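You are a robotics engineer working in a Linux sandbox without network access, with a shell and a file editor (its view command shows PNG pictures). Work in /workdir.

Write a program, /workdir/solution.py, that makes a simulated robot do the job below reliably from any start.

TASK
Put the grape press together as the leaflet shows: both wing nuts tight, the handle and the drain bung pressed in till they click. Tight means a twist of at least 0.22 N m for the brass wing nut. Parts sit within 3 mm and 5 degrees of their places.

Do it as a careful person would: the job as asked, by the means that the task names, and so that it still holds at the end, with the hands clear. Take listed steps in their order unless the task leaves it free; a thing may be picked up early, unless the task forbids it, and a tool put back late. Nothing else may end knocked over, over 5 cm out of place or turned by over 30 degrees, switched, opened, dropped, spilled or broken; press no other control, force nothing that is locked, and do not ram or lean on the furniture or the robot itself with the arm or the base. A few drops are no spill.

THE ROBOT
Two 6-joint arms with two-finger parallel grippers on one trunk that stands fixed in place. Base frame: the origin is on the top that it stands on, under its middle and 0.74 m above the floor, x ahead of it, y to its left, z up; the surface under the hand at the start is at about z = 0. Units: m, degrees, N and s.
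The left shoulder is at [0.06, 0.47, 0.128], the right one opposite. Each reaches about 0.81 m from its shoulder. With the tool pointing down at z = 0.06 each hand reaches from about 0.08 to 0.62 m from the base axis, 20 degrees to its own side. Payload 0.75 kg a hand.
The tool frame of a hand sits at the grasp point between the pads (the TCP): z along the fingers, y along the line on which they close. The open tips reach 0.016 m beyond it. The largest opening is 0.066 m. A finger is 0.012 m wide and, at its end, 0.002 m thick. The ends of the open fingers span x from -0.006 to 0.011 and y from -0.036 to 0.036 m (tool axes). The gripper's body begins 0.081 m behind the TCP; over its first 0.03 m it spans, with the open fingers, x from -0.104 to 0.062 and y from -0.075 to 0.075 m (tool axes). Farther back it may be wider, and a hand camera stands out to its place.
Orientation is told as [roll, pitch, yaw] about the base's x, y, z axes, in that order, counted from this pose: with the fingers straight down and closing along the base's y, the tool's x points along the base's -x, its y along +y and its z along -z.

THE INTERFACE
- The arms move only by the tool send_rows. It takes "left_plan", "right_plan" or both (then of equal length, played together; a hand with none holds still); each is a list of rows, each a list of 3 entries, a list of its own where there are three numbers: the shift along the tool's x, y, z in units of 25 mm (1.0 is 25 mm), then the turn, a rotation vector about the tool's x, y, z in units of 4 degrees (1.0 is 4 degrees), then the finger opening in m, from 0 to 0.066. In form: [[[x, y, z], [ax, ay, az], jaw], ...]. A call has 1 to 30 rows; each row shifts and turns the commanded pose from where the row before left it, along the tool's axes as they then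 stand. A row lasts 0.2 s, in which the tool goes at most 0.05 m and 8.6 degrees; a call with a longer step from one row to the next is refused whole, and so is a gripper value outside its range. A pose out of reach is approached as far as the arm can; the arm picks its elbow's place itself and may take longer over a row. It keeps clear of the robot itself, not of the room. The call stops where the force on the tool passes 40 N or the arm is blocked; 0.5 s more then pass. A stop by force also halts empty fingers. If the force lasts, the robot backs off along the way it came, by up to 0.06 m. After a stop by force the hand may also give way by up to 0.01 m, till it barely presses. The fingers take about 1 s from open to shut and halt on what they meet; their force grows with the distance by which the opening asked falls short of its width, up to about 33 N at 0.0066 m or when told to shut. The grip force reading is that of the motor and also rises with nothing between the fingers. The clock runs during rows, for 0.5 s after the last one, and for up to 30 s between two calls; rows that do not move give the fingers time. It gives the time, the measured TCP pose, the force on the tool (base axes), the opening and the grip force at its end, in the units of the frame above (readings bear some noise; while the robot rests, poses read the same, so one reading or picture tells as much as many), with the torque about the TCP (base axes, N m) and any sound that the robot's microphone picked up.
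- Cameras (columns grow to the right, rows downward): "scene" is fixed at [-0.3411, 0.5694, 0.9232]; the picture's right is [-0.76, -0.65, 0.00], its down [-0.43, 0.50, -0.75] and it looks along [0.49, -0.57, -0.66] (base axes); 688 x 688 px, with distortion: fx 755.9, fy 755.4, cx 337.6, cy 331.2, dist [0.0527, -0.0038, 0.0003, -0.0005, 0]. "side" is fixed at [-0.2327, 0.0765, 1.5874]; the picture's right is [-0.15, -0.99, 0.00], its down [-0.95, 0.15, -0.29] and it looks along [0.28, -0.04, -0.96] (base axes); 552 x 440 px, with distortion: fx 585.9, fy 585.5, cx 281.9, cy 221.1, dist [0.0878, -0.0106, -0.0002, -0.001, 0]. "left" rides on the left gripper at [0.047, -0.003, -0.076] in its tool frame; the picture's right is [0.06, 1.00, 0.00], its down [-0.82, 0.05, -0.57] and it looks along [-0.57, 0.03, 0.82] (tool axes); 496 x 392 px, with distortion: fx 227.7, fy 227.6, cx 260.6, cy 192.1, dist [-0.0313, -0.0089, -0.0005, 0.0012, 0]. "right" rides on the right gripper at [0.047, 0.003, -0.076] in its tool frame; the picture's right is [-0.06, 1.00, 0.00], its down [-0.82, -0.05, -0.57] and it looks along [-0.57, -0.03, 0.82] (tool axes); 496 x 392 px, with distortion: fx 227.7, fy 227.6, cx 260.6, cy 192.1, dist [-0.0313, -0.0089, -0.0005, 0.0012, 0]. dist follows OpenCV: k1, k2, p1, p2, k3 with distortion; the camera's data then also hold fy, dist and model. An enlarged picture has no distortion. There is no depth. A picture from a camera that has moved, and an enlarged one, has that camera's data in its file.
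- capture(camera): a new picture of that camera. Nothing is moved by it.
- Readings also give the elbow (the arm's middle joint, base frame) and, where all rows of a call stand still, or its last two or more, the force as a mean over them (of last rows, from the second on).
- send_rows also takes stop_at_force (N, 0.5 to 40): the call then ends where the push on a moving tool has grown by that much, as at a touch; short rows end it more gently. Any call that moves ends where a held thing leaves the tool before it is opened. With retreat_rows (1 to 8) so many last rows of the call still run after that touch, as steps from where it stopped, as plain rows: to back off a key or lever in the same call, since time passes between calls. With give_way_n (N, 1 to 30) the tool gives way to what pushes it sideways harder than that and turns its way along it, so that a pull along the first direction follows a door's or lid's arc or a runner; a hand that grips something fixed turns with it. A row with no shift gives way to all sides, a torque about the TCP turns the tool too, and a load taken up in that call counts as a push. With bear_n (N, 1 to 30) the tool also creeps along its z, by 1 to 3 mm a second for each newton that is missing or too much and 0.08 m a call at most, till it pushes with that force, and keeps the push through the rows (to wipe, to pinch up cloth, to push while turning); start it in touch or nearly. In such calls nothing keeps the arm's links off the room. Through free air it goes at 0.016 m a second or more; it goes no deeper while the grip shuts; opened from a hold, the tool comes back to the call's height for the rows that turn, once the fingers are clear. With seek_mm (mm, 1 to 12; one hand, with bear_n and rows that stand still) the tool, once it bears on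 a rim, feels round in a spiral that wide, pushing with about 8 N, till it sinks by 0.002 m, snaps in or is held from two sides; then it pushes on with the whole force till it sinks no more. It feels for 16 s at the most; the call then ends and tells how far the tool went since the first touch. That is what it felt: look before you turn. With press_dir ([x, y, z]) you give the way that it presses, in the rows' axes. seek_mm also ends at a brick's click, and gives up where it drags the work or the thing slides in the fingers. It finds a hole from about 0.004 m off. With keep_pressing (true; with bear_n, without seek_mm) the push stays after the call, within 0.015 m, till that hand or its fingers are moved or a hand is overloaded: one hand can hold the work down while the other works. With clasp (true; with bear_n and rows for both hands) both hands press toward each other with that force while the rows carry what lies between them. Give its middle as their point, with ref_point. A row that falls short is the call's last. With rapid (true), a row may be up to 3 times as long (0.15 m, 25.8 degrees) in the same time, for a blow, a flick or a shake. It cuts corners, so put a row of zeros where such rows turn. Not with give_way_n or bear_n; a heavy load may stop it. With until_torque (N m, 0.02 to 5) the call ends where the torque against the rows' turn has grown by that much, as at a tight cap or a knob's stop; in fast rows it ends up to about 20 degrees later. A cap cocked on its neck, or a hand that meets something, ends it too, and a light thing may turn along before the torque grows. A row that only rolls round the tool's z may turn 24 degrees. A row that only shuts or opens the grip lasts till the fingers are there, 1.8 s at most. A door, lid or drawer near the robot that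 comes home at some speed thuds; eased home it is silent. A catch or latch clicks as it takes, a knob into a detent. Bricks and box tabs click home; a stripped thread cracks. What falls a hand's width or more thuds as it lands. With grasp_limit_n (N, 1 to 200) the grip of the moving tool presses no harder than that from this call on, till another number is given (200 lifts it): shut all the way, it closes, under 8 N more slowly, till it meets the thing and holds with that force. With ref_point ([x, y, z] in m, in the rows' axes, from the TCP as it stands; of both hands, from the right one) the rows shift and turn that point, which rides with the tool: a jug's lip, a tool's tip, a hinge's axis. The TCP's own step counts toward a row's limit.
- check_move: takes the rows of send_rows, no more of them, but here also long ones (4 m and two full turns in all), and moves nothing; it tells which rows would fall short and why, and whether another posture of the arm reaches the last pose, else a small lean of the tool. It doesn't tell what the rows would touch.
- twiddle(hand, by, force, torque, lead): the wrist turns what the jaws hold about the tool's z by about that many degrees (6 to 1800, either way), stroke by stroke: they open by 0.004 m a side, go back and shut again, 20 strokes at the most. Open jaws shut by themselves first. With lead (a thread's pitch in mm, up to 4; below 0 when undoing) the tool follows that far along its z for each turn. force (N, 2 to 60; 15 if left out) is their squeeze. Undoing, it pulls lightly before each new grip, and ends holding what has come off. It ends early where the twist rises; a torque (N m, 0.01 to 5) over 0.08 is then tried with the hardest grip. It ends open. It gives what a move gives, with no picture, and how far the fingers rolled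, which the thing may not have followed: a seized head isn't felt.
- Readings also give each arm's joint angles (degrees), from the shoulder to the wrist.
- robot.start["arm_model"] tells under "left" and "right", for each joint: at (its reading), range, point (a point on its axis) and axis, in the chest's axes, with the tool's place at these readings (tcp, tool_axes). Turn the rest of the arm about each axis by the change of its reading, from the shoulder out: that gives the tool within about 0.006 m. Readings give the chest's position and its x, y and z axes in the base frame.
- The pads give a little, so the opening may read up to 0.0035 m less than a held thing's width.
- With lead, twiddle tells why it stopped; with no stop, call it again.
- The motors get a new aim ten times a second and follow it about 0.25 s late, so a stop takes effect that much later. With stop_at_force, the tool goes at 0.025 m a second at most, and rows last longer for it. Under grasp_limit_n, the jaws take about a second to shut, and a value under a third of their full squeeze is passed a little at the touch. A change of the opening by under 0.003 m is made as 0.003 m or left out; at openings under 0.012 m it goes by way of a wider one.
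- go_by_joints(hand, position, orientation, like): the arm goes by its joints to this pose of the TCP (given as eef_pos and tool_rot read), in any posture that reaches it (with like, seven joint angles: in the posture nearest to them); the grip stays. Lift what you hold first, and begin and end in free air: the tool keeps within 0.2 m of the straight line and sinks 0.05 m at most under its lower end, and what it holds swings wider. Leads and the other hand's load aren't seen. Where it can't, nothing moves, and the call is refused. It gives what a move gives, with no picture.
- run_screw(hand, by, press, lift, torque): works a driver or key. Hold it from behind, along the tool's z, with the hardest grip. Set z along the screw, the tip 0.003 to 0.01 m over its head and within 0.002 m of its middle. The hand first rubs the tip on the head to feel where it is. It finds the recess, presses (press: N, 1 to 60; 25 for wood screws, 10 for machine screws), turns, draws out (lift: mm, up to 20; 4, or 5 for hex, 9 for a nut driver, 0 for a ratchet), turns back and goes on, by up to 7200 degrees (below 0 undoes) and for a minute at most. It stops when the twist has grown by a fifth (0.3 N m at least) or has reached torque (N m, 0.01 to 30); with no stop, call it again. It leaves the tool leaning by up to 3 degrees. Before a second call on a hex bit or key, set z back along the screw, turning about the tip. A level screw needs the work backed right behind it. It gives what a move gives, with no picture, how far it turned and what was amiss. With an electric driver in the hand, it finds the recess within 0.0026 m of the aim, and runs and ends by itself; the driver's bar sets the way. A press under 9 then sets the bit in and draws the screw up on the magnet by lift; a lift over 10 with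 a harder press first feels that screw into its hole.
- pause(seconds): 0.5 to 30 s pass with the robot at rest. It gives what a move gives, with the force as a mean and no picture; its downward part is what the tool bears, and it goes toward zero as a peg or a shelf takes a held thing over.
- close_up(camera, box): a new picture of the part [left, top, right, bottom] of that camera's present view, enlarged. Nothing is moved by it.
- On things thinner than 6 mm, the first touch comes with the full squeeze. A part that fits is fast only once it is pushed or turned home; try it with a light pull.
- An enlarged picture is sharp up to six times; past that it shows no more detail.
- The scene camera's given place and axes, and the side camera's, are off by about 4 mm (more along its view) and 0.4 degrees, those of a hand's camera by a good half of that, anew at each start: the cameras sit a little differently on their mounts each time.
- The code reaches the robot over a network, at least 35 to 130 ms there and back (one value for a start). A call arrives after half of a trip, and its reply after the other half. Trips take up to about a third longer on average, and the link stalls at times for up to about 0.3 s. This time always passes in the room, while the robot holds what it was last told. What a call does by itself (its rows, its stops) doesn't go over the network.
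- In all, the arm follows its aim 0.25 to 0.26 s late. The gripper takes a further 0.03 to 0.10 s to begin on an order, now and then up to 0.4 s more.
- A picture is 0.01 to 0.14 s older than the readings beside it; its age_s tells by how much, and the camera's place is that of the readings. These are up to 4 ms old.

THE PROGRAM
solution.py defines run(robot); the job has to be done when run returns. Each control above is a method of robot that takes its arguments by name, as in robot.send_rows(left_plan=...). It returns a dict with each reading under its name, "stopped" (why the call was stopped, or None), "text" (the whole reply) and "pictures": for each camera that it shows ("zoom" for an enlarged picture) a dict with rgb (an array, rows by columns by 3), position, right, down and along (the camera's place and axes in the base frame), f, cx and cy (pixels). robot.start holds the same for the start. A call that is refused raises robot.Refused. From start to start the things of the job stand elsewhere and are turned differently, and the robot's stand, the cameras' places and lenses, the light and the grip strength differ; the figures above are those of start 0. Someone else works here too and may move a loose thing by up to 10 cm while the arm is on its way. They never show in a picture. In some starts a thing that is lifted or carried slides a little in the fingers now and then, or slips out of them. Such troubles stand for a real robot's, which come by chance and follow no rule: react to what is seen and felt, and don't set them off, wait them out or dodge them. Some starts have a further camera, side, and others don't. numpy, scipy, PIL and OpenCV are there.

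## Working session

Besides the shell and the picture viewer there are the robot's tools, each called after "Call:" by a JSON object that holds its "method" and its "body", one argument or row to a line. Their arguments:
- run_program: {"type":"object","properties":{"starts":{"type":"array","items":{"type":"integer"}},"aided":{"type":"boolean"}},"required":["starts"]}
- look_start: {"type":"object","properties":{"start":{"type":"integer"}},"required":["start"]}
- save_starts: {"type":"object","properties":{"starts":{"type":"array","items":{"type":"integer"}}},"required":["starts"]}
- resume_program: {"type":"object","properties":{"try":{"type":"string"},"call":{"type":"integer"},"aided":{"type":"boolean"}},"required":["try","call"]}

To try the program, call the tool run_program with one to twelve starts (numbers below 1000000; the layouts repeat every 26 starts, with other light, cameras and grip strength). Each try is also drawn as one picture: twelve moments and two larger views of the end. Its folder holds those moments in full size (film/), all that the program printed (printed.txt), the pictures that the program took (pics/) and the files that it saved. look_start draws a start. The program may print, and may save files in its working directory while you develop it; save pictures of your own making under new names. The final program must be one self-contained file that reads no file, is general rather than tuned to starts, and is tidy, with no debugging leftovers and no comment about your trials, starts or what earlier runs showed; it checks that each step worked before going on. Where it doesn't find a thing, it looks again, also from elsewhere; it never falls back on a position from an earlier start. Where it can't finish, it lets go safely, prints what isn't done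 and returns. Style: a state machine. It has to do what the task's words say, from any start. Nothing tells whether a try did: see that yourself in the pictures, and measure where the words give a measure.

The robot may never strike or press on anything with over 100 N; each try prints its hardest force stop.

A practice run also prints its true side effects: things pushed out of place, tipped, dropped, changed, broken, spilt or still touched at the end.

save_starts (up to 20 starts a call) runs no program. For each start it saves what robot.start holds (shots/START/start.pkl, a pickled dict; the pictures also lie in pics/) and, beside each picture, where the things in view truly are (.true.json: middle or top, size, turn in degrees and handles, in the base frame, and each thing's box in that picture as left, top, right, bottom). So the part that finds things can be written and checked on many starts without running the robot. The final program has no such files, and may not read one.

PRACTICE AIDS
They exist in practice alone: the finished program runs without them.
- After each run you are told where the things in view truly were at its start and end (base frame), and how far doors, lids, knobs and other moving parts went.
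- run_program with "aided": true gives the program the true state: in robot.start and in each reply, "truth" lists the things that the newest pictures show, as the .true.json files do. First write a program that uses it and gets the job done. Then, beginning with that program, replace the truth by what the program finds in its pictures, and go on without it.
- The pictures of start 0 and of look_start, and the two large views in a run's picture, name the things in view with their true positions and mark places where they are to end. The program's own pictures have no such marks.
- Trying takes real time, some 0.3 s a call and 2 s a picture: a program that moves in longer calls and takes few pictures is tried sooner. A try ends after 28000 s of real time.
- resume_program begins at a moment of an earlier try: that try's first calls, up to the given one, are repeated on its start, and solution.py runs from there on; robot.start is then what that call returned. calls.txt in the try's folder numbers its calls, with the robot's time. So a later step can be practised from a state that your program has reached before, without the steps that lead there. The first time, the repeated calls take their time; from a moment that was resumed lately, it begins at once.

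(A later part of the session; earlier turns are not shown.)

```bash
cd /workdir && sed -n 1,290p src/k_job.py
```

```text
# ---------------------------------------------------------------- the state machine

SEATS = SLOTS + [HOOP_SEAT, TOP_SEAT, FOLLOWER_SEAT, BEAM_SEAT] + NUT_SEATS + [HANDLE_SEAT, BUNG_SEAT]
SEARCH_STEPS = [(0, 0), (0, 0)] + [(r * math.cos(2.4 * k), r * math.sin(2.4 * k)) for k, r in enumerate(np.linspace(1.2, 3, 10))]
TIGHT = 0.22        # N m
PATIENCE = 12       # setbacks at one seat


class Job(Hands):
    """Each state is a method that returns the next state."""

    def __init__(self, robot):
        super().__init__(robot)
        self.state, self.seat, self.plan, self.finished = "look", None, None, []
        self.setbacks = self.mishaps = self.pressings = 0

    def step(self):
        try:
            self.state = getattr(self, self.state)()
        except (Setback, Stopped, self.robot.Refused) as trouble:
            print(f"Setback in {self.state}: {trouble}"[:70])
            LOG('SETBACK', self.state, self.seat and self.seat.name, str(trouble)[:60], [f.name for f in traceback.extract_tb(trouble.__traceback__)][2:5])  #D
            self.setbacks += 1
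            self.state = "recover" if self.setbacks < PATIENCE + 6 else "done" if self.state == "stop" else "stop"

    def open_seats(self):
        return [seat for seat in SEATS if seat not in self.finished]

    @property
    def part(self):
        """The part that is at the present seat."""
        return next((thing for thing in self.things if thing.seat is self.seat), None)

    def seated_pose(self, part):
        """The pose that a part has when it is home, turned as near as may be to the one it has."""
        T = self.base.T @ part.seat.T
        if part.kind is NUT or not part.kind.turns:
            return T @ flat_pose(0, 0, yaw_of(inverse(T) @ part.T))
        return min(part.kind.alike(T), key=lambda T: norm(offset(T, part.T)[3:]))

    def look(self):
        self.rise()
        self.go_high(self.arms[1], self.home(self.arms[1]))
        self.survey(SURVEY_SPOTS)
        for arm in self.arms:
            arm.white = np.median([picture.white for picture in self.pictures if picture.arm is arm], 0)
        self.find_base()
        for arm in self.arms:
            self.calibrate(arm)
            self.go_high(arm, self.home(arm))
        self.find_things()
        LOG('found', [(t.kind.name, t.centre.round(3).tolist()) for t in self.things if t.kind is not STAVE])  #D
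        SAVE(self, 'found')  #D
        return "choose"

    def choose(self):
        seats = self.open_seats()
        if not seats or self.setbacks > PATIENCE:
            return "stop"
        if self.lost:
            return "search"
        self.seat, self.plan = seats[0], None
        if self.part:
            return "reach_nut" if self.seat.kind is NUT else "press"
        if not self.loose(self.seat.kind):
            raise Setback(f"no {self.seat.kind.name} was found")
        for seat in seats:
            for thing in self.loose(seat.kind) if seat.kind is not self.seat.kind else ():
                if self.crowds(thing) if seat is BEAM_SEAT else self.will_be_shut_in(thing):
                    self.plan, _ = self.relay(thing, self.leaves(seat, self.solids(thing)), self.spots(thing, 0.025), 8)
                    if self.plan:
                        return "take"
        self.plan, leaves = self.share_out([seat for seat in seats if seat.kind is self.seat.kind])
        thing, cost = self.plan.thing, self.plan.cost
        least = cheapest(leaves).cost + cheapest(self.takes(thing)).cost
        for tight in (False, True):
            if cost > max(6, least + (9 if tight else 2)):
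                first, both = self.relay(thing, leaves, self.tight_spots(thing) if tight else self.spots(thing, 0.02))
                if first and both + 2 < cost:
                    self.plan, cost = first, both
        if self.plan.cost >= NEVER:
            self.plan = self.pick_up(thing, self.takes(thing))
            self.setbacks += 1
        if self.plan.cost >= NEVER:
            self.lose(thing, thing.centre)
            raise Setback(f"no way to take the {thing.kind.name}")
        return "take"

    def take(self):
        plan = self.plan
        arm, thing, grip = plan.arm, plan.thing, plan.grip
        LOG('==', self.seat.name if plan.rest is None else 'relay ' + plan.thing.kind.name, plan.arm.hand, 'grip', plan.thing.kind.grips.index(plan.grip), plan.cost, plan.take.T[:3, 3], plan.leave.T is not None and plan.leave.T[:3, 3])  #D
        thing.failures.update({(arm, grip): 1.0, arm: 0.5})
        balls = carried_balls(thing.kind, inverse(grip.T), grip.width)
        if any_path(arm, plan.take.lifted, plan.leave.lifted, balls, self.solids(thing)) is None:
            self.attempts[self.seat, arm, grip] += 2 * (plan.rest is None)
            raise Setback(f"no free path for the {thing.kind.name}")
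        self.mishaps = 0
        self.grasp(arm, thing, grip, plan.take)
        self.attempts[self.seat, arm, grip] += plan.rest is None
        return self.errand()

    def errand(self):
        """The state that deals with the part in the hand."""
        return "set_aside" if self.plan.leave.T is None or self.mishaps > 2 else "insert" if self.plan.rest is None else "put_down"

    def has_slid(self):
        """Looks at the held part, and tells whether it sits too far off for the plan to hold good."""
        self.see_hold(self.arm)
        slip = offset(self.plan.grip.T, inverse(self.hold))
        return norm(slip[:3]) > 8 * MM or norm(slip[3:]) > 10 * DEG

    def put_down(self):
        arm, stop = self.plan.arm, self.plan.leave
        for arrived in (False, True):
            with contextlib.suppress(Setback):
                if self.has_slid():
                    return "set_aside"
            if not arrived:
                self.go(arm, self.posture_for(arm, raised(stop.T, LIFT), stop.lifted))
        self.bring(arm, raised(stop.T, 5 * MM), 0.3)
        left = self.bring(arm, raised(stop.T, -4 * MM), 0.12, learn=False)
        LOG('down', left * 1e3)  #D
        self.let_go(arm, self.plan.grip.opening)
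        self.plan.thing.T = self.plan.rest
        self.plan.thing.failures.clear()
        return "choose"

    def insert(self):
        arm, stop, seat = self.plan.arm, self.plan.leave, self.seat
        in_base = inverse(self.base.T) @ stop.T
        path = self.route(arm, stop.lifted)
        path = path[:self.open_view(arm, path) + 1]
        arm.clicked, self.pressings = False, 0
        for aside in SEARCH_STEPS:
            self.travel(arm, path)
            if self.has_slid() or seat.kind is NUT and arm.width < 37.5 * MM:
                return "replan"
            self.go(arm, self.posture_for(arm, raised(stop.T, seat.lift), stop.lifted))
            goal = self.see_press(arm, stop.T[:3, 3] if seat.kind in (NUT, BUNG) else None) @ in_base
            goal = pose(goal[:3, 3], stop.T[:3, :3])
            if (self.plug if seat is BUNG_SEAT else self.lower)(arm, seat, goal, np.r_[aside, 0] * MM):
                return "start_thread" if seat.kind is NUT else "release"
            self.bring(arm, raised(goal, seat.lift), 0.3, learn=False)
            path = self.route(arm, path[-1])
        self.mishaps += 3
        raise Setback(f"the {seat.name} does not go in")

    def replan(self):
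        """Suits the way into the seat to how the part now sits in the fingers."""
        plan = self.plan
        plan.grip = plan.grip.at(inverse(self.hold))
        stop = self.leave(plan.arm, plan.grip, self.seat, self.solids(self.held))
        LOG('replan', stop.cost)  #D
        if stop.cost > 6 or self.seat.kind is NUT:
            return "set_aside"
        plan.leave = stop
        return "insert"

    def lower(self, arm, seat, goal, aside):
        """Lowers the held part past each height at which it may catch; tells whether it got all the way down."""
        points = place(self.hold, seat.kind.balls[:, :3])
        err = lambda: f6(offset(goal, arm.tool @ self.hold))  #D
        arm.settle(raised(shifted(goal, aside), seat.gates[0] + 3 * MM) @ inverse(self.hold), points, 0.6 * MM,
                   *((5, 0.15) if seat.kind is NUT else ()))
        LOG('over', err())  #D
        for gate in seat.gates:
            if gate is not seat.gates[0]:
                self.bring(arm, raised(goal, gate + 3 * MM), 0.25, learn=False)
                LOG('above %.0f' % (gate * 1e3), err())  #D
            if not self.pass_gate(arm, seat, shifted(raised(goal, gate), aside)):
                return False
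        if seat.slide:
            return True
        if seat is FOLLOWER_SEAT:
            self.bring(arm, raised(goal, 4 * MM), 0.2, learn=False)
            arm.settle(raised(goal, 2 * MM) @ inverse(self.hold), points, 0.8 * MM, 2)
            return self.bring(arm, raised(goal, -1 * MM), 0.12, learn=False) < 5 * MM
        left = self.bring(arm, raised(goal, -3 * MM), 0.2, learn=False) - 3 * MM
        LOG('down', err())  #D
        return left < 4 * MM or seat.clicks

    def pass_gate(self, arm, seat, gate):
        """Works the held part down past the pose `gate`, swaying it where it catches."""
        err = lambda: f6(offset(gate, arm.tool @ self.hold))  #D
        bursts, force, sway = {STAVE: (0, 0, 0), NUT: (1, 2, 2.5 * MM)}.get(seat.kind, (3, 3, 4.5 * MM))
        self.bring(arm, raised(gate, -(5 if seat.kind is STAVE else 4) * MM), 0.12, learn=False)
        LOG('gate', err())  #D
        for burst in range(bursts + 1):
            if bursts:
                self.see_hold(arm)
            height = self.height_over(arm, gate)
            if -3 * MM < height < -1.2 * MM:
                height = self.bring(arm, raised(gate, -7 * MM), 0.12, learn=False) - 6 * MM
                LOG('more', err())  #D
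            if height < -3 * MM or burst == bursts:
                beside = norm(offset(gate, arm.tool @ self.hold)[:2])
                return height < -3 * MM and (seat.kind is not NUT or beside < 4 * MM)
            arm.push = -UP * force, self.hold[:3, 3]
            with contextlib.suppress(Stopped):
                arm.sway_to(raised(gate, -1 * MM) @ inverse(self.hold), self.hold[:3, 3], sway, sway / 0.17 * bool(seat.kind.turns))
            arm.push = None
            LOG('sway', err())  #D

    def plug(self, arm, seat, goal, aside):
        """Feels for the spout's top beside the drain, then tries the drain; tells whether the bung sank into it."""
        rim, points = raised(goal, seat.gates[0]), place(self.hold, BUNG.balls[:, :3])

        def touch(T):
            self.bring(arm, raised(T, 5 * MM), 0.25)
            arm.settle(raised(T, 4 * MM) @ inverse(self.hold), points, 0.5 * MM, 4, 0.25)
            LOG('over', f6(offset(T, arm.tool @ self.hold)))  #D
            self.bring(arm, raised(T, -7 * MM), 0.1, learn=False)
            LOG('touch', f6(offset(T, arm.tool @ self.hold)))  #D
            return (arm.tool @ self.hold - T)[2, 3]
        beside = shifted(rim, self.base.T[:3, :3] @ (-9 * MM, 7 * MM * arm.side, 0))
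        top = touch(beside)
        self.bring(arm, raised(beside, 5 * MM), 0.25, learn=False)
        ray = rim[:3, 3] - arm.camera(arm.reading)[:3, 3]
        sank = touch(shifted(rim, aside + ray / ray[2] * top)) < -1.5 * MM
        SNAP(self, 'plug')  #D
        if sank:
            self.lean_on(arm, 6)
        return sank

    def lean_on(self, arm, force):
        """Lets the hand bear down from where it is, till its next move."""
        arm.push = -UP * force, PINCH * MM
        arm.follow([arm.q, arm.q], learn=False)
        arm.push = None

    def release(self):
        part = self.held
        self.let_go(self.arm, self.plan.grip.release)
        part.seat = self.seat
        if not self.seat.clicks:
            part.T = self.seated_pose(part)
        return "check"

    def refit_in_seat(self, arm, part):
        """Fits a part that may have come to rest anywhere on the way down to its seat."""
        home, top = self.seated_pose(part), self.seat.slide + self.seat.gates[-1]
        self.refit(arm, part, 1.5, 1.5, 2, [raised(home, z) for z in np.arange(0, min(top, 0.07) + MM, 0.012)])

    def check(self):
        """Looks whether the part is home, and has it pressed down if it stands too high."""
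        arm, part = self.arm, self.part
        self.refit_in_seat(arm, part)
        home, points = self.seated_pose(part), part.kind.balls[:, :3]
        high = (place(part.T, points) - place(home, points))[:, 2].max()
        LOG('seated', f6(offset(home, part.T)), 'high', high * 1e3, arm.clicked)  #D
        if self.pressings < 4 and (high > 2.8 * MM or self.seat.clicks and not arm.clicked):
            return "press"
        if high > 2.8 * MM and not arm.clicked:
            part.seat = None
            raise Setback(f"the {self.seat.name} stands too high")
        if self.seat is TOP_SEAT and self.pressings < 5 and norm((part.T - home)[:2, 3]) > 1.7 * MM:
            return "centre"
        part.T = home
        return self.finish()

    def finish(self):
        self.finished.append(self.seat)
        self.setbacks = 0
        return "choose"

    def centre(self):
        """Pinches the top hoop's rim and moves it, with the staves that lean under it, over the middle of the base."""
        part, self.pressings = self.part, self.pressings + 2
        home, solids = self.seated_pose(part), self.solids(part, *self.all(STAVE))
        poses = [T for T in TOP.alike(home) if abs(T[:2, 0] @ unit((part.T - home)[:2, 3])) > 0.8]
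        arm, grip, stop = min(((arm, grip, best_stop(arm, grip, poses, 0.005, solids, grip.opening, grip.cost))
                               for arm, grip in self.ways(TOP)), key=lambda way: way[2].cost)
        if stop.cost >= NEVER:
            return "check"
        self.move(arm, stop.back, grip.opening)
        self.refit(arm, part, 1.5, 1.5, 2)
        tool, aside = shifted(stop.T @ grip.T, -0.7 * MM * stop.T[:3, 0]), (part.T - home)[:3, 3] * (1, 1, 0)
        self.line(arm, shifted(tool, aside))
        arm.settle(shifted(tool, aside), PINCH[None] * MM, 0.8 * MM)
        arm.set_jaw(0)
        LOG('centre', arm.hand, aside * 1e3, f6(offset(tool, arm.tool)), 'w', arm.width * 1e3)  #D
        arm.settle(tool, PINCH[None] * MM, 0.6 * MM)
        LOG('centred', f6(offset(tool, arm.tool)))  #D
        arm.set_jaw(grip.opening)
        self.line(arm, stop.T @ grip.T @ pose(-Z * BACK_OFF), 0.4)
        return "check"
```

```bash
cd /workdir && sed -n 290,550p src/k_job.py
```

```text
    def way_to_press(self, part):
        """The arm, the grip and the stop with which to press a part home where it stands highest."""
        home, solids, ways = self.seated_pose(part), self.solids(part), []
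        for arm, grip in itertools.product(self.arms, part.kind.presses):
            point = place(grip.T, grip.pinch)
            rises = [(T, (place(part.T @ inverse(home) @ T, point) - place(T, point))[2]) for T in part.kind.alike(home)]
            most = max(rise for _, rise in rises)
            poses = [T for T, rise in rises if rise > most - 1.5 * MM]
            surcharge = grip.cost + self.attempts[self.seat, arm, grip]
            ways.append((arm, grip, best_stop(arm, grip, poses, max(0.0, most) + LIFT, solids, grip.opening, surcharge, 0.01)))
        return min(ways, key=lambda way: way[2].cost)

    def press(self):
        """Presses the part down with the shut fingertips, or with a grip on it."""
        part = self.part
        arm, grip, stop = self.way_to_press(part)
        if stop.cost >= NEVER:
            part.seat = None if self.setbacks > 1 else part.seat
            raise Setback(f"no way to press the {part.kind.name}")
        LOG('press', arm.hand, part.kind.presses.index(grip), stop.cost, stop.at / DEG)  #D
        self.attempts[self.seat, arm, grip] += 0.3
        arm.clicked, before = self.arm.clicked, part.T
        self.move(arm, stop.lifted, grip.opening)
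        self.open_to_look(arm)
        self.refit_in_seat(arm, part)
        if abs(part.T[2, 3] - before[2, 3]) > 8 * MM:
            return "check"
        arm.set_jaw(grip.opening)
        home = stop.T @ grip.T
        tool = shifted(home, place(part.T @ inverse(self.seated_pose(part)) @ home, grip.pinch) - place(home, grip.pinch))
        self.line(arm, raised(tool, 5 * MM))
        arm.settle(raised(tool, 0 if grip.width else 4 * MM), grip.pinch[None])
        arm.set_jaw(0)
        self.pressings += 1
        with contextlib.suppress(Stopped):
            if self.seat.clicks:
                self.press_to_click(arm, tool, grip.pinch)
            else:
                self.push_down(arm, tool, (tool - home)[2, 3] + 4 * MM)
        arm.push = None
        if grip.width:
            arm.follow([arm.q, arm.q], learn=False, relax=False)
            arm.set_jaw(grip.opening)
        self.line(arm, raised(tool, LIFT), learn=False)
        self.open_to_look(arm)
        return "check"

    def push_down(self, arm, tool, depth):
        """Lowers the tool step by step for as long as the part under it gives way."""
        for down in np.linspace(0, depth, 2 + int(depth / 0.01))[1:]:
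            self.line(arm, raised(tool, -down), 0.15, learn=False)
            LOG('push', down * 1e3, f6(offset(raised(tool, -down), arm.tool)), 'w', arm.width * 1e3)  #D
            if (arm.tool - tool)[2, 3] + down > 9 * MM:
                break

    def press_to_click(self, arm, tool, tip):
        self.line(arm, raised(tool, -1 * MM), 0.12, learn=False)
        q = arm.solve(tool, arm.q)
        for force in (range(6, 34, 3), (9, 18, 27, 36), (10, 25, 44))[min(self.pressings - 1, 2)]:
            arm.push = -UP * force, tip
            arm.track(np.array([q, q]), learn=False, relax=False, sinking=True)
            LOG(force, (place(arm.tool, tip) - place(tool, tip)) * 1e3, arm.force)  #D
            if arm.clicked:
                break

    # wing nuts

    def start_thread(self):
        """Gives the nut on its stud a first half turn, unless the hand leans too much for that, and lets it go."""
        arm, nut = self.arm, self.held
        upright = arm.tool[2, 2] < -math.cos(7 * DEG)
        self.lean_on(arm, 2)
        axis, before = place(arm.tool, self.hold[:3, 3]), arm.q[5]
        if upright:
            arm.roll(STROKE, 10 * DEG)
        self.let_go(arm, OPEN, 0 if upright else NUT_BACK_OFF)
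        nut.seat, nut.T = self.seat, flat_pose(*axis[:2], yaw_of(nut.T), axis[2])
        if not upright:
            return "reach_nut"
        arm.roll(before - arm.q[5], 20 * DEG)
        return "screw"

    def over_nut(self, arm, nut):
        """The posture in which a stroke begins: upright, or leaning a little where the arm is stretched."""
        T = flat_pose(*nut.T[:2, 3], yaw_of(nut.T), nut.T[2, 3])
        pinch, outward = place(T, Z * 13 * MM), unit((T[:3, 3] - arm.shoulder) * (1, 1, 0))
        for lean in range(5):
            leaning = pose(pinch, turn(np.cross(outward, UP) * lean * DEG)) @ pose(-pinch)
            found = [q for alike in NUT.alike(T) for q in arm.postures(leaning @ alike @ NUT.grips[0].T) if q[4] > 0]
            if found and (found[0][2] > 50 * DEG or lean == 4):
                return min(found, key=lambda q: q[5])
        raise Setback("the wing nut is out of reach")

    def reach_nut(self):
        nut = self.part
        arm = min(self.arms, key=lambda arm: abs(norm(nut.T[:2, 3] - arm.shoulder[:2]) - 0.4))
        q = self.over_nut(arm, nut)
        self.move(arm, arm.solve(arm.forward(q) @ pose(-Z * NUT_BACK_OFF * 1.5), q), OPEN)
        return "screw"

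    def screw(self):
        arm, nut = self.arm, self.part
        friction, heights = [], []
        for _ in range(24):
            known = nut.T
            self.refit(arm, nut, 1.5, 1.0)
            if heights and norm((nut.T - known)[:2, 3]) > 4 * MM:
                nut.T = pose(known[:3, 3], nut.T[:3, :3])
                raise Setback("the hand has been pushed off the wing nut")
            heights.append(nut.T[2, 3] - self.seated_pose(nut)[2, 3])
            LOG('nut', f6(offset(self.seated_pose(nut), nut.T)))  #D
            if len(heights) > 9 and min(heights[-2:]) > max(heights[-10:-6]) - 1 * MM:
                break
            q = self.over_nut(arm, nut)
            arm.follow([arm.q, q], 0.6)
            arm.settle(arm.forward(q), tolerance=0.9 * MM, tries=2)
            arm.set_jaw(0)
            if arm.width < 0.034:
                raise Setback("the fingers missed the wings")
            if heights[-1] > self.seat.slide - 1.2 * MM:
                self.lean_on(arm, 2)
            before = arm.q[5]
            stopped = arm.roll(min(STROKE, JOINT_MAX[5] - arm.reading[5]), 10 * DEG, until_torque=0.15)
            LOG('rolled %.0f' % ((arm.q[5] - before) / DEG), 'twist', arm.twist, arm.force, 'w', arm.width * 1e3, 'q3', arm.q[2] / DEG)  #D
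            twist = self.tighten(arm) - np.median(friction or [0.1]) if stopped else 0.0
            friction += [] if stopped else [arm.twist]
            nut.T = spun(nut.T, nut.T[:3, 3], before - arm.q[5])
            arm.set_jaw(OPEN)
            if twist > TIGHT + 0.04:
                self.refit(arm, nut, 1.5, 1.0)
                LOG('tight', twist, f6(offset(self.seated_pose(nut), nut.T)))  #D
                if nut.T[2, 3] - self.seated_pose(nut)[2, 3] < 2.5 * MM:
                    nut.T = self.seated_pose(nut)
                    self.line(arm, arm.tool @ pose(-Z * NUT_BACK_OFF), 0.4)
                    return self.finish()
            arm.roll(before - arm.q[5], 20 * DEG)
        raise Setback(f"the {self.seat.name} does not get tight")

    def tighten(self, arm):
        """Turns on in small steps while the twist grows, and tells the most that it came to."""
        twists = [-1.0]
        for _ in range(9):
            arm.roll(2 * DEG, 1 * DEG)
            twists.append(arm.twist)
            if twists[-1] > 2 * TIGHT or TIGHT < twists[-1] < max(twists[:-1]) + 0.01:
                break
        LOG('twists', np.array(twists[1:]), arm.width * 1e3)  #D
        return max(twists)

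    # setbacks

    def recover(self):
        """Gets the hand clear, and goes on with what it holds or sets that aside."""
        arm = self.arm
        arm.push = None
        if not self.things:
            return "look"
        if self.held:
            arm.set_jaw(0)
            SNAP(self, 'held')  #D
            if arm.width < 2 * MM or arm.dropped:
                self.lose(self.held, arm.tool[:3, 3])
        if not self.held:
            arm.set_jaw(max(arm.jaw, arm.width + 8 * MM))
            self.back_off(arm, -arm.tool[:3, 2])
            SNAP(self, 'recover')  #D
            return "choose"
        self.mishaps += 1
        T, seat = arm.tool @ self.hold, self.base.T @ self.seat.T
        depth = seat[2, 3] + self.seat.slide + self.seat.lift - T[2, 3]
        if norm((T - seat)[:2, 3]) < 15 * MM and depth > 0:
            self.bring(arm, raised(T, depth), 0.25, learn=False)
        else:
            self.back_off(arm, UP)
        return self.errand()

    def set_aside(self):
        """Finds the held part a free place on the bench; where the hand is in the way, it is let go from just above."""
        arm, thing, options = self.arm, self.held, []
        kind, grip, solids = thing.kind, self.plan.grip.at(inverse(self.hold)), self.solids(thing)
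        handy = arm.shoulder[:2] + (0.28, -0.1 * arm.side) + np.random.uniform(-0.05, 0.05, 2)
        for rise, rest in itertools.product(np.array([0, 6, 14, 26]) * MM, range(len(kind.rests))):
            tipped = np.eye(4) if rest else kind.set_down
            if not clears_bench(kind, grip, raised(kind.rests[rest] @ tipped, rise)):
                continue
            spots = sorted(self.spots(thing, 0.025, rest), key=lambda spot: norm(spot[0][:2, 3] - handy))
            for index, (T, _) in enumerate(spots[:200]):
                stop = best_stop(arm, grip, kind.alike(raised(T @ tipped, rise)), LIFT, solids, grip.opening, 4 * rest + rise / 0.003)
                options.append(Transfer(arm, thing, grip, Stop(0, lifted=arm.q), stop, T))
                if cheapest(options).leave.cost < 1.5 + index / 20:
                    break
            if options and cheapest(options).leave.cost < 6:
                break
        if not options or cheapest(options).cost >= NEVER:
            raise Setback(f"no place for the {kind.name}")
        self.plan, self.mishaps = cheapest(options), 0
        LOG('aside', self.plan.leave.cost, self.plan.leave.T[:3, 3])  #D
        return "put_down"

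    def search(self):
        """Looks for a lost thing around where it was last seen, then all over the bench."""
        thing, near = self.lost[0]
        for arm in self.arms:
            self.move(arm, self.home(arm), OPEN)
        rounds, guesses, self.pictures = [(SURVEY_SPOTS, BENCH)], [], []
        if near is not None:
            rounds.insert(0, ([near[:2] + 0.09 * d[:2] for d in around(4)], (near[:2] - 0.2, near[:2] + 0.2)))
            guesses = [thing.T] + [self.base.T @ self.seat.T] * (thing.kind is self.seat.kind)
        for targets, area in rounds:
            self.survey(np.add(targets, np.random.uniform(-0.03, 0.03, np.shape(targets))))
            KEEP(self, thing, near)  #D
            survey = Survey([self.view(picture) for picture in self.pictures], area)
            for other in self.things:
                survey.explain(other.kind.mesh, other.T)
            found = survey.find(thing.kind)
            LOG('search', thing.kind.name, [(round(score, 2), place(T, thing.kind.centre), T[:3, 2]) for score, T in found if score], 'near', near)  #D
            for T in [T for score, T in found if score > 0.2] + guesses:
                if self.confirm(thing, T):
                    return "choose"
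            guesses = []
        self.setbacks += 3
        raise Setback(f"the {thing.kind.name} is not to be found")

    def confirm(self, thing, T):
        """Looks closely whether a lost thing is at a pose, and notes it there if so."""
        guess = Thing(thing.kind, T)
        arm = self.arm = self.arms[int(guess.centre[1] < 0)]
        fit = self.sight(arm, guess, 6, 1.5, 3) if self.hover(arm, guess.centre) else Fit(T)
        self.go_high(arm, self.home(arm))
        if fit.share < 0.4 or fit.count < 100:
            return False
        guess.T = fit.T
        if self.seat and thing.kind is self.seat.kind and norm((fit.T - self.base.T @ self.seat.T)[:2, 3]) < 6 * MM:
            guess.seat = self.seat
        self.things.append(guess)
        self.lost.pop(0)
        return True

    def stop(self):
        """Sets down what a hand may still hold, and takes both hands clear."""
        if self.held:
            arm = self.arm
            path = arm.straight(arm.q, raised(arm.tool, -place(arm.tool @ self.hold, self.held.kind.balls[:, :3])[:, 2].min()))
            with contextlib.suppress(Stopped):
                arm.follow(path or [arm.q, arm.q], 0.15, stop_at_force=20)
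            self.let_go(arm, OPEN)
        for arm in self.arms[::-1] if self.arm is self.arms[1] else self.arms:
            self.arm = arm
            self.go(arm, self.home(arm), OPEN)
        return "done"


def run(robot):
    job = Job(robot)
    while job.state != "done":
        job.step()
    for seat in job.open_seats():
        print("Not done:", seat.name)
```

```bash
cd /workdir && cat src/i_plan.py src/j_hands.py
```

```text
# ---------------------------------------------------------------- planning a transfer

BACK_OFF, NUT_BACK_OFF, LIFT, STROKE = 0.04, 0.014, 0.028, 180 * DEG
NEVER = 1e3


class Stop:
    """A place to take or leave a thing: its pose, and the postures backed off from it, at it, and with it lifted."""

    def __init__(self, cost=NEVER, T=None, back=None, at=None, lifted=None):
        self.cost, self.T, self.back, self.at, self.lifted = cost, T, back, at, lifted


def near(solids, point, reach=0.4):
    return [s for s in solids if np.all(s.low < point + reach) and np.all(s.high > point - reach)]


def reachable_stops(arm, grip, poses, lift, back_off, roll):
    for T in poses:
        tool = T @ grip.T
        for at in arm.postures(tool) if tool[2, 2] < 0.1 else ():
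            back = arm.posture_near(tool @ pose(-Z * back_off), at)
            lifted = arm.posture_near(raised(tool, lift), at, 60 * DEG)
            if back is not None and lifted is not None and at[5] + roll < JOINT_MAX[5]:
                cost = max(arm.strain(back), arm.strain(at, grip.mass), arm.strain(lifted, grip.mass))
                if cost < 5:
                    yield Stop(cost, T, back, at, lifted)


def best_stop(arm, grip, poses, lift, solids, opening, surcharge=0.0, back_off=BACK_OFF, roll=0.0):
    """The easiest stop for a thing at one of the poses among the solids, with some roll of the wrist to spare."""
    best, open_hand, shut_hand = Stop(), hand_balls(opening), hand_balls(grip.width)
    for stop in sorted(reachable_stops(arm, grip, poses, lift, back_off, roll), key=lambda stop: stop.cost):
        if stop.cost >= best.cost:
            break
        tool = stop.T @ grip.T
        sweep = [arm_balls(arm, q, open_hand) for q in np.linspace(stop.at, stop.back, 4)]
        sweep += [arm_balls(arm, arm.solve(raised(tool, s * lift), stop.at + s * (stop.lifted - stop.at)), shut_hand)
                  for s in np.linspace(0, 1, 2 + int(lift / 0.02))[1:]]
        room = min(gaps(sweep, near(solids, tool[:3, 3]), 0.01, floor=-0.005).min(), gaps(sweep[:1], []).min() * 3)
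        guarded = gaps([balls_at(arm.forward(q - arm.offsets), OPEN_HAND) for q in (stop.at, stop.back)], GUARDED, floor=-1).min()
        stop.cost += (max(0.0, 0.009 - room) / 0.004) ** 2 + (max(0.0, 0.004 - guarded) / 0.003) ** 2
        if room > 1.5 * MM and stop.cost < best.cost:
            best = stop
    best.cost += surcharge
    return best


class Transfer:
    """One arm's way to bring a thing from where it is to its seat, or to the pose `rest` on the bench."""

    def __init__(self, arm, thing, grip, take, leave, rest=None):
        self.arm, self.thing, self.grip, self.take, self.leave = arm, thing, grip, take, leave
        self.cost, self.rest = grip.cost + take.cost + leave.cost, rest
        if self.cost < NEVER:
            self.cost += 0.05 * travel_time(arm, take.lifted, leave.lifted) + 0.8 * (min(take.lifted[4], leave.lifted[4]) < 0)


def resting_poses(kind, rest, xs, ys, yaw_step):
    yaws = np.arange(0, 360 if kind is HANDLE or rest[2, 2] < 0.7 else 180 if kind.turns else 1, yaw_step) * DEG
    return [flat_pose(x, y, yaw) @ rest for x, y, yaw in itertools.product(xs, ys, yaws)]


def clears_bench(kind, grip, T):
    """Whether the hand stays above the bench with a thing at the pose T."""
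    return gaps([balls_at(alike @ grip.T, hand_balls(grip.opening)) for alike in kind.alike(T)], [], floor=-0.0035).max() > 0


def cheapest(options):
    return min(options, key=lambda option: option.cost)


class Planner(Cell):
    """Chooses the arm, the grip and the postures for a transfer."""

    def __init__(self, robot):
        super().__init__(robot)
        self.attempts = Counter()

    def ways(self, kind):
        return [(arm, grip) for arm in self.arms for grip in kind.grips]

    def parts_to_come(self, kind):
        """The solids of the parts that will be in the press by the time that a kind of part is wanted."""
        filled = [thing.seat for thing in self.things]
        seats = itertools.takewhile(lambda seat: seat.kind is not kind, SEATS)
        return [solid.moved(self.base.T @ seat.T) for seat in seats if seat not in filled for solid in seat.kind.solids]

    def takes(self, thing, T=None, solids=None, wanted=None):
        """For each arm and grip, the stop that takes a thing; `wanted` tells which of them are worth working out."""
        poses = thing.kind.alike(thing.T if T is None else T)
        solids = self.solids(thing) if solids is None else solids
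        return [best_stop(arm, grip, poses, LIFT, solids, grip.opening, thing.failures[arm, grip] + thing.failures[arm])
                if worth else Stop() for (arm, grip), worth in zip(self.ways(thing.kind), wanted or itertools.repeat(True))]

    def among_best(self, kind, stops, count=8):
        """For each arm and grip, whether its stop is one of the easiest."""
        costs = [stop.cost + grip.cost for stop, (_, grip) in zip(stops, self.ways(kind))]
        return [cost < NEVER and cost <= min(min(costs) + 5, sorted(costs)[count - 1]) for cost in costs]

    def leave(self, arm, grip, seat, solids):
        """The stop that leaves a part at its seat."""
        T, surcharge = raised(self.base.T @ seat.T, seat.slide), self.attempts[seat, arm, grip]
        if seat.kind is not NUT:
            return best_stop(arm, grip, seat.kind.alike(T), seat.lift, solids, grip.release, surcharge)
        poses = [T @ flat_pose(0, 0, yaw * DEG) for yaw in range(0, 360, 15)]
        roll = STROKE + 12 * DEG if grip.T[2, 2] < -math.cos(7 * DEG) else 0.0
        stop = best_stop(arm, grip, poses, seat.lift, solids, grip.release, 0.0, NUT_BACK_OFF, roll)
        stop.cost = 2.5 * stop.cost + surcharge
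        return stop

    def leaves(self, seat, solids):
        return [self.leave(arm, grip, seat, solids) if grip.fits else Stop() for arm, grip in self.ways(seat.kind)]

    def transfer(self, thing, takes, leaves):
        return cheapest(Transfer(arm, thing, grip, take, leave)
                        for (arm, grip), take, leave in zip(self.ways(thing.kind), takes, leaves))

    def pick_up(self, thing, stops):
        """The easiest of some stops, as a transfer that leads nowhere yet."""
        return self.transfer(thing, stops, [Stop(0, lifted=stop.lifted) for stop in stops])

    def room_at(self, kind, poses, solids, rises):
        balls = kind.balls[::max(1, len(kind.balls) // 60)]
        return np.min([gaps([balls_at(raised(T, z), balls) for T in poses], solids, 0.05, -1) for z in rises], 0)

    def spots(self, thing, least, rest=0):
        """Resting poses for a part on free places of the bench, with the room around each."""
        kind = thing.kind
        found = resting_poses(kind, kind.rests[rest], np.arange(0.1, 0.54, 0.03), np.arange(-0.54, 0.55, 0.03), 45)
        room = self.room_at(kind, found, self.solids(thing) + [tube(125, 0, 200).moved(self.base.T)], (-0.035, 0, 0.035))
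        return [(T, gap) for T, gap in zip(found, room) if gap > least]

    def tight_spots(self, thing):
        """Resting poses between the two arms at which a part just fits in."""
        kind = thing.kind
        found = resting_poses(kind, kind.rests[0], np.arange(0.08, 0.42, 0.015), np.arange(-0.12, 0.13, 0.015), 22.5)
        room = self.room_at(kind, found, self.solids(thing) + self.parts_to_come(kind), (0, 0.035))
        return [(T, gap / 2) for T, gap in zip(found, room) if gap > 0.01]

    def relay(self, thing, leaves, spots, worst=NEVER):
        """A transfer to a place on the bench from which one of the stops `leaves` is within reach.

        The way on from there counts no more than `worst`.
        """
        kind, best, least_cost = thing.kind, None, NEVER
        takes = self.takes(thing, wanted=[clears_bench(kind, grip, kind.rests[0] @ kind.set_down) for _, grip in self.ways(kind)])
        ends = [self.pick_up(thing, stops) for stops in (takes, leaves)]
        solids, wanted = self.solids(thing) + self.parts_to_come(kind), [self.among_best(kind, stops) for stops in (takes, leaves)]
        if ends[0].cost >= NEVER:
            return None, NEVER

        def guess(spot):
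            reach = [norm(spot[0][:2, 3] - end.arm.shoulder[:2]) for end in ends if end.cost < NEVER]
            return max(0.48, *reach) + max(0.0, 0.27 - min(reach)) - 2 * spot[1] + 0.05 * norm(spot[0][:2, 3] - thing.T[:2, 3])
        for index, (T, room) in enumerate(sorted(spots, key=guess)[:250]):
            first = self.transfer(thing, takes, self.takes(thing, T @ kind.set_down, solids, wanted[0]))
            first.rest, cost = T, first.cost + (0.05 - room) / 0.02
            if cost < least_cost:
                cost += min(worst, self.transfer(thing, self.takes(thing, T, solids, wanted[1]), leaves).cost)
            if cost < least_cost:
                best, least_cost = first, cost
            if least_cost < ends[0].cost + min(worst, ends[1].cost) + 1.5 + index / 12:
                break
        return best, least_cost

    def crowds(self, beam):
        """Whether the loose beam reaches over or close to the press or another part."""
        others = [s for thing in self.things if thing is not beam and thing.kind.grips for s in thing.solids()]
        shadow = [balls_at(raised(beam.T, z), BEAM.balls) for z in (-0.04, 0)]
        return gaps(shadow, others + self.base.solids(), floor=-1).min() < 0.02

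    def will_be_shut_in(self, thing):
        """Whether a loose part lies so close to the press that it will be hard to take once the press has grown."""
        coming = self.parts_to_come(thing.kind)
        if thing.checked is thing.T or not coming or norm(thing.T[:2, 3] - self.base.T[:2, 3]) > 0.2 + thing.kind.radius:
            return False
        fixed = self.solids(*[other for other in self.things if other.kind.grips and not other.seat])
        now, later = (cheapest(self.takes(thing, solids=solids)).cost for solids in (fixed, fixed + coming))
        if later < max(2.5, now + 1):
            thing.checked = thing.T
        return thing.checked is not thing.T

    def share_out(self, seats):
        """The transfer for the first of some like seats that leaves easy parts for the others, and that seat's stops."""
        things, leaves = self.loose(seats[0].kind), []
        fitting = [grip.fits for _, grip in self.ways(seats[0].kind)]
        solids = self.solids(*things[:len(things) == 1])
        for seat in seats:
            leaves.append(self.leaves(seat, solids))
            solids = solids + [solid.moved(self.base.T @ seat.T) for solid in seat.kind.solids]
        options = [[self.transfer(thing, takes, stops) for stops in leaves]
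                   for thing, takes in ((thing, self.takes(thing, wanted=fitting)) for thing in things)]
        rows, columns = linear_sum_assignment([[min(option.cost, 12) for option in row] for row in options])
        LOG('share', [(options[r][k].arm.hand[0], STAVE.grips.index(options[r][k].grip) if seats[0].kind is STAVE else 0, round(min(options[r][k].cost, 99), 1)) for k, r in sorted(zip(columns, rows))])  #D
        return options[rows[np.argmin(columns)]][0], leaves[0]


def carried_balls(kind, hold, width):
    return np.vstack([hand_balls(width), balls_at(hold, kind.balls)])


# ---------------------------------------------------------------- taking, carrying and leaving things

class Setback(Exception):
    """A step did not go as planned."""


class Hands(Planner):
    """The moves that all steps share.  One arm works at a time while the other waits at home."""

    def __init__(self, robot):
        super().__init__(robot)
        self.held = self.hold = self.holder = None

    def balls(self, arm):
        return carried_balls(self.held.kind, self.hold, arm.width) if self.holder is arm else hand_balls(arm.jaw)

    def route(self, arm, q):
        path = any_path(arm, arm.q, q, self.balls(arm), self.solids(self.held))
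        if path is None:
            raise Setback("no free path")
        return path

    def travel(self, arm, path):
        room = path_gaps(arm, path, self.balls(arm), self.solids(self.held))
        arm.follow(path, np.clip(room / 0.025, 0.25, 1.0))

    def room_for_jaw(self, arm, jaw):
        sweep = np.vstack([hand_balls(width) for width in np.linspace(arm.jaw, jaw, 5)])
        return path_gaps(arm, [arm.q], sweep, self.solids(), 0.03)[0]

    def go(self, arm, q, jaw=None):
        """Goes to a posture; the empty fingers take a new opening first, where they have the room."""
        if jaw is not None and abs(jaw - arm.jaw) > 1 * MM:
            if self.room_for_jaw(arm, jaw) < 6 * MM:
                for path in ways_out(arm, arm.q, self.balls(arm), self.solids())[:1]:
                    self.travel(arm, path)
            if self.room_for_jaw(arm, jaw) < 0.02:
                arm.set_jaw(jaw)
            arm.jaw = jaw
        self.travel(arm, self.route(arm, q))

    def open_to_look(self, arm):
        """Opens shut fingers, which hide what is under them, as far as there is room."""
        if arm.jaw < 0.02:
            arm.set_jaw(next((jaw for jaw in (0.04, 0.03) if self.room_for_jaw(arm, jaw) > 3 * MM), 0.02))

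    def move(self, arm, q, jaw=None):
        for other in self.arms:
            if other is not arm and np.abs(other.q - self.home(other)).max() > 5 * DEG:
                self.arm = other
                self.go(other, self.home(other), OPEN)
        self.arm = arm
        self.go(arm, q, jaw)

    def line(self, arm, T, speed=0.3, **options):
        path = arm.straight(arm.q, T, 0.005)
        if path is None:
            raise Setback("out of reach")
        arm.follow(path, speed, **options)

    def back_off(self, arm, direction):
        """Draws the hand back in a straight line, as far as it has room and reach for."""
        for length in (0.04, 0.02, 0.008):
            path = arm.straight(arm.q, shifted(arm.tool, direction * length), 0.005)
            if path is not None:
                room = path_gaps(arm, path, self.balls(arm), self.solids(self.held))
                if room[-1] > min(room[0], 5 * MM) - 1 * MM:
                    return arm.follow(path, 0.3, learn=False)

    # looking closely

    def close_photo(self, arm, points, margin):
        """An enlarged picture around some points."""
        local = place(inverse(arm.camera(arm.reading)), points)
        uv, size = arm.lens.pixels(local), arm.lens.size
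        pad = margin * arm.lens.f[0] / max(0.05, local[:, 2].mean())
        low, high = np.clip(uv.min(0) - pad, 0, size), np.clip(uv.max(0) + pad, 0, size)
        half = size / 2 * max(0.2, ((high - low) / size).max())
        if half[0] > 0.42 * size[0]:
            return arm.photo()
        centre = np.clip((low + high) / 2, half, size - half)
        return arm.photo(np.r_[centre - half, centre + half])

    def sight(self, arm, thing, shift, lean, depth, others=()):
        """Fits a resting thing in a close picture; where it shows badly, more widely and from other poses too."""
        kind, fits = thing.kind, []
        picture = self.close_photo(arm, place(thing.T, kind.balls[:, :3]), 3 * shift * MM)
        view = self.view(picture, self.blockers(thing))
        cov = spread((shift, shift, depth), (lean, lean, max(1.5, 0.04 * shift / kind.radius)))

        def fit_at(T, scale):
            return find_pose(kind.mesh, T, about(cov * scale ** 2, T[:3, 3] - place(T, kind.centre)), [view])
        starts = [thing.T] if thing.T[2, 2] > 0.7 else [thing.T, spun(thing.T, thing.centre, math.pi)]
        fit = max((fit_at(T, 1) for T in starts), key=lambda fit: fit.share)
        if kind is NUT or kind is BUNG and thing.seat is None:
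            others = [spun(thing.T, thing.centre, angle * DEG) for angle in range(20, 180 if kind is NUT else 360, 20)]
        if fit.share < 0.52:
            fits = [fit_at(T, 2) for T in [thing.T, *others]]
        LOG('refit', kind.name, f6(offset(thing.T, fit.T)), fit.share, fit.count, *[round(f.share, 2) for f in fits])  #D
        fit = max([fit] + [other for other in fits if other.count > 40], key=lambda other: other.share + 0.07 * (other is fit))
        SHOW('refit ' + kind.name, view, (kind.mesh, fit.T))  #D
        return fit

    def refit(self, arm, thing, shift=4.0, lean=0.8, depth=1.2, others=()):
        """Measures anew where a resting thing is."""
        fit = self.sight(arm, thing, shift, lean, depth, others)
        if fit.share < 0.3 or fit.count < 40:
            thing.missed += 1
            if thing.seat is None or thing.missed > 2:
                self.lose(thing, thing.centre)
            raise Setback(f"the {thing.kind.name} is not where it was")
        thing.T, thing.missed = fit.T, 0

    def lose(self, thing, near):
        """Notes that a thing has to be looked for, first of all near a point."""
        if thing is self.held:
            self.held = self.holder = self.arm.load = None
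        self.things.remove(thing)
        thing.seat, thing.missed = None, 0
        self.lost.append((thing, near))

    def see_hold(self, arm):
        """Measures how the held thing sits in the fingers; it may have slid, or swung about the line between them."""
        kind, best = self.held.kind, None
        picture = self.close_photo(arm, place(arm.tool @ self.hold, kind.balls[:, :3]), 0.012)
        view, tool = self.view(picture, self.blockers(self.held)), arm.forward(picture.reading + arm.offsets)
        droop = np.r_[0, 0, 0, np.cross(place(self.hold, kind.centre) - PINCH * MM, tool[2, :3])] * 4 * DEG / 0.07
        for swing, scale in [(0, 1), (0, 3)] + [(sign * swing, 2) for swing in (15, 30, 45, 65, 85) for sign in (1, -1)]:
            hold = pose(PINCH * MM, rot_y(swing * DEG)) @ pose(-PINCH * MM) @ self.hold
            cov = spread((2 * scale, 0.7, 2 * scale), (1.5, 4 * scale, 1.5)) + np.outer(droop, droop)
            cov = turned(about(cov, hold[:3, 3] - PINCH * MM), tool[:3, :3])
            fit = find_pose(kind.mesh, tool @ hold, cov, [view], 2 + scale, 1500 * scale)
            LOG('hold', kind.name, f6(offset(self.hold, inverse(tool) @ fit.T)), fit.share, fit.count, 'w', arm.width * 1e3)  #D
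            if best is None or fit.share > best.share + 0.05 and fit.count > 40:
                best = fit
            if best.share > (0.38 if scale == 3 else 0.5):
                break
        SHOW('hold ' + kind.name, view, (kind.mesh, best.T))  #D
        if best.share < 0.35 or best.count < 40:
            raise Setback(f"the {kind.name} has slipped")
        self.hold = inverse(tool) @ best.T

    def open_view(self, arm, path):
        """The index of the last posture on a path at which nothing hides the held thing from the camera."""
        points = place(inverse(arm.mount) @ self.hold, self.held.kind.balls[:, :3])
        points = points[arm.lens.inside(arm.lens.pixels(points)) & (points[:, 2] > 0.02)]
        hiding = []
        for q in path:
            view = View(arm.lens, arm.forward(q) @ arm.mount, self.blockers(self.held))
            hiding.append(hidden(points * (1 + 0.03 / np.linalg.norm(points, axis=1, keepdims=True)), view.blockers).sum())
        return len(path) - 1 - int(np.argmin(hiding[::-1]))

    def see_press(self, arm, spot=None):
        """The base's pose as this arm finds it, all over or closely around a spot; the beam shows it too, once it is on."""
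        picture, calibration = arm.photo() if spot is None else self.close_photo(arm, spot[None], 0.03), self.calibration
        beams = [beam for beam in self.all(BEAM) if beam.seat]
        mesh = joined(BASE.mesh, *[BEAM.mesh.moved(BEAM_SEAT.T[:3, 3], BEAM_SEAT.T[:3, :3]) for _ in beams])
        blockers = self.blockers(self.base, self.held, *beams)
        if self.holder is arm:
            blockers.append((self.held.kind.mesh, arm.tool @ self.hold))
        view, prior = self.view(picture, blockers), calibration.base
        fit = find_pose(mesh, prior, calibration.doubt(arm, picture.reading) + spread(0.8, 0.15), [view], 2, 300)
        LOG('base', f6(offset(prior, fit.T)), fit.share, fit.count, 'sd', f6(np.sqrt(np.diag(fit.cov))))  #D
        SHOW('base', view, (mesh, fit.T))  #D
        return fit.T if fit.share > 0.4 and fit.count > 60 else prior

    # taking and leaving

    def grasp(self, arm, thing, grip, stop):
        self.move(arm, stop.back, grip.opening)
        self.refit(arm, thing)
        thing.T = min(thing.kind.alike(thing.T), key=lambda T: norm(offset(T, stop.T)[3:]))
        if not thing.kind.turns:
            thing.T = thing.T @ flat_pose(0, 0, yaw_of(inverse(thing.T) @ stop.T))
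        if norm(offset(thing.T, stop.T)[3:]) > 20 * DEG:
            raise Setback(f"the {thing.kind.name} lies another way")
        tool = thing.T @ grip.T
        arm.settle(tool @ pose(-Z * BACK_OFF), tolerance=1.5 * MM, tries=1)
        self.line(arm, tool)
        LOG('at', f6(offset(tool, arm.tool)), 'q', arm.q / DEG)  #D
        if arm.settle(tool, tolerance=0.8 * MM, height=0.7) > 3 * MM:
            raise Setback(f"the hand does not get to the {thing.kind.name}")
        before = arm.tool
        arm.set_jaw(0)
        LOG('shut', f6(offset(tool, arm.tool)), arm.width * 1e3, arm.reply[arm.hand + '_finger_force'])  #D
        if not grip.widths[0] < arm.width < grip.widths[1]:
            raise Setback(f"the fingers missed the {thing.kind.name}")
        hold = inverse(before) @ thing.T
        pinched = place(grip.T, PINCH * MM)
        hold[1, 3] -= place(hold, pinched)[1]
        self.held, self.hold, self.holder, arm.dropped = thing, hold, arm, False
        arm.load = thing.kind.mass, place(hold, thing.kind.centre)
        self.line(arm, raised(arm.tool, LIFT))

    def posture_for(self, arm, T, q):
        """The posture near q that puts the held thing at the pose T."""
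        found = arm.posture_near(T @ inverse(self.hold), q)
        if found is None:
            raise Setback("out of reach")
        return found

    def bring(self, arm, T, speed, **options):
        """Moves the held thing straight to the pose T, and tells how far above that it has stayed."""
        self.line(arm, T @ inverse(self.hold), speed, **options)
        return self.height_over(arm, T)

    def height_over(self, arm, T):
        """How far the held thing's highest point is above where the pose T puts it."""
        points = self.held.kind.balls[:, :3]
        return (place(arm.tool @ self.hold, points) - place(T, points))[:, 2].max()

    def let_go(self, arm, opening, back_off=BACK_OFF):
        self.held.T = arm.tool @ self.hold
        self.held = self.holder = arm.load = None
        arm.follow([arm.q, arm.q], learn=False, relax=False)
        arm.set_jaw(opening)
        path = arm.straight(arm.q, arm.tool @ pose(-Z * back_off), 0.005)
        if path is None:
            self.back_off(arm, UP)
        elif back_off:
            arm.follow(path, 0.4)
```

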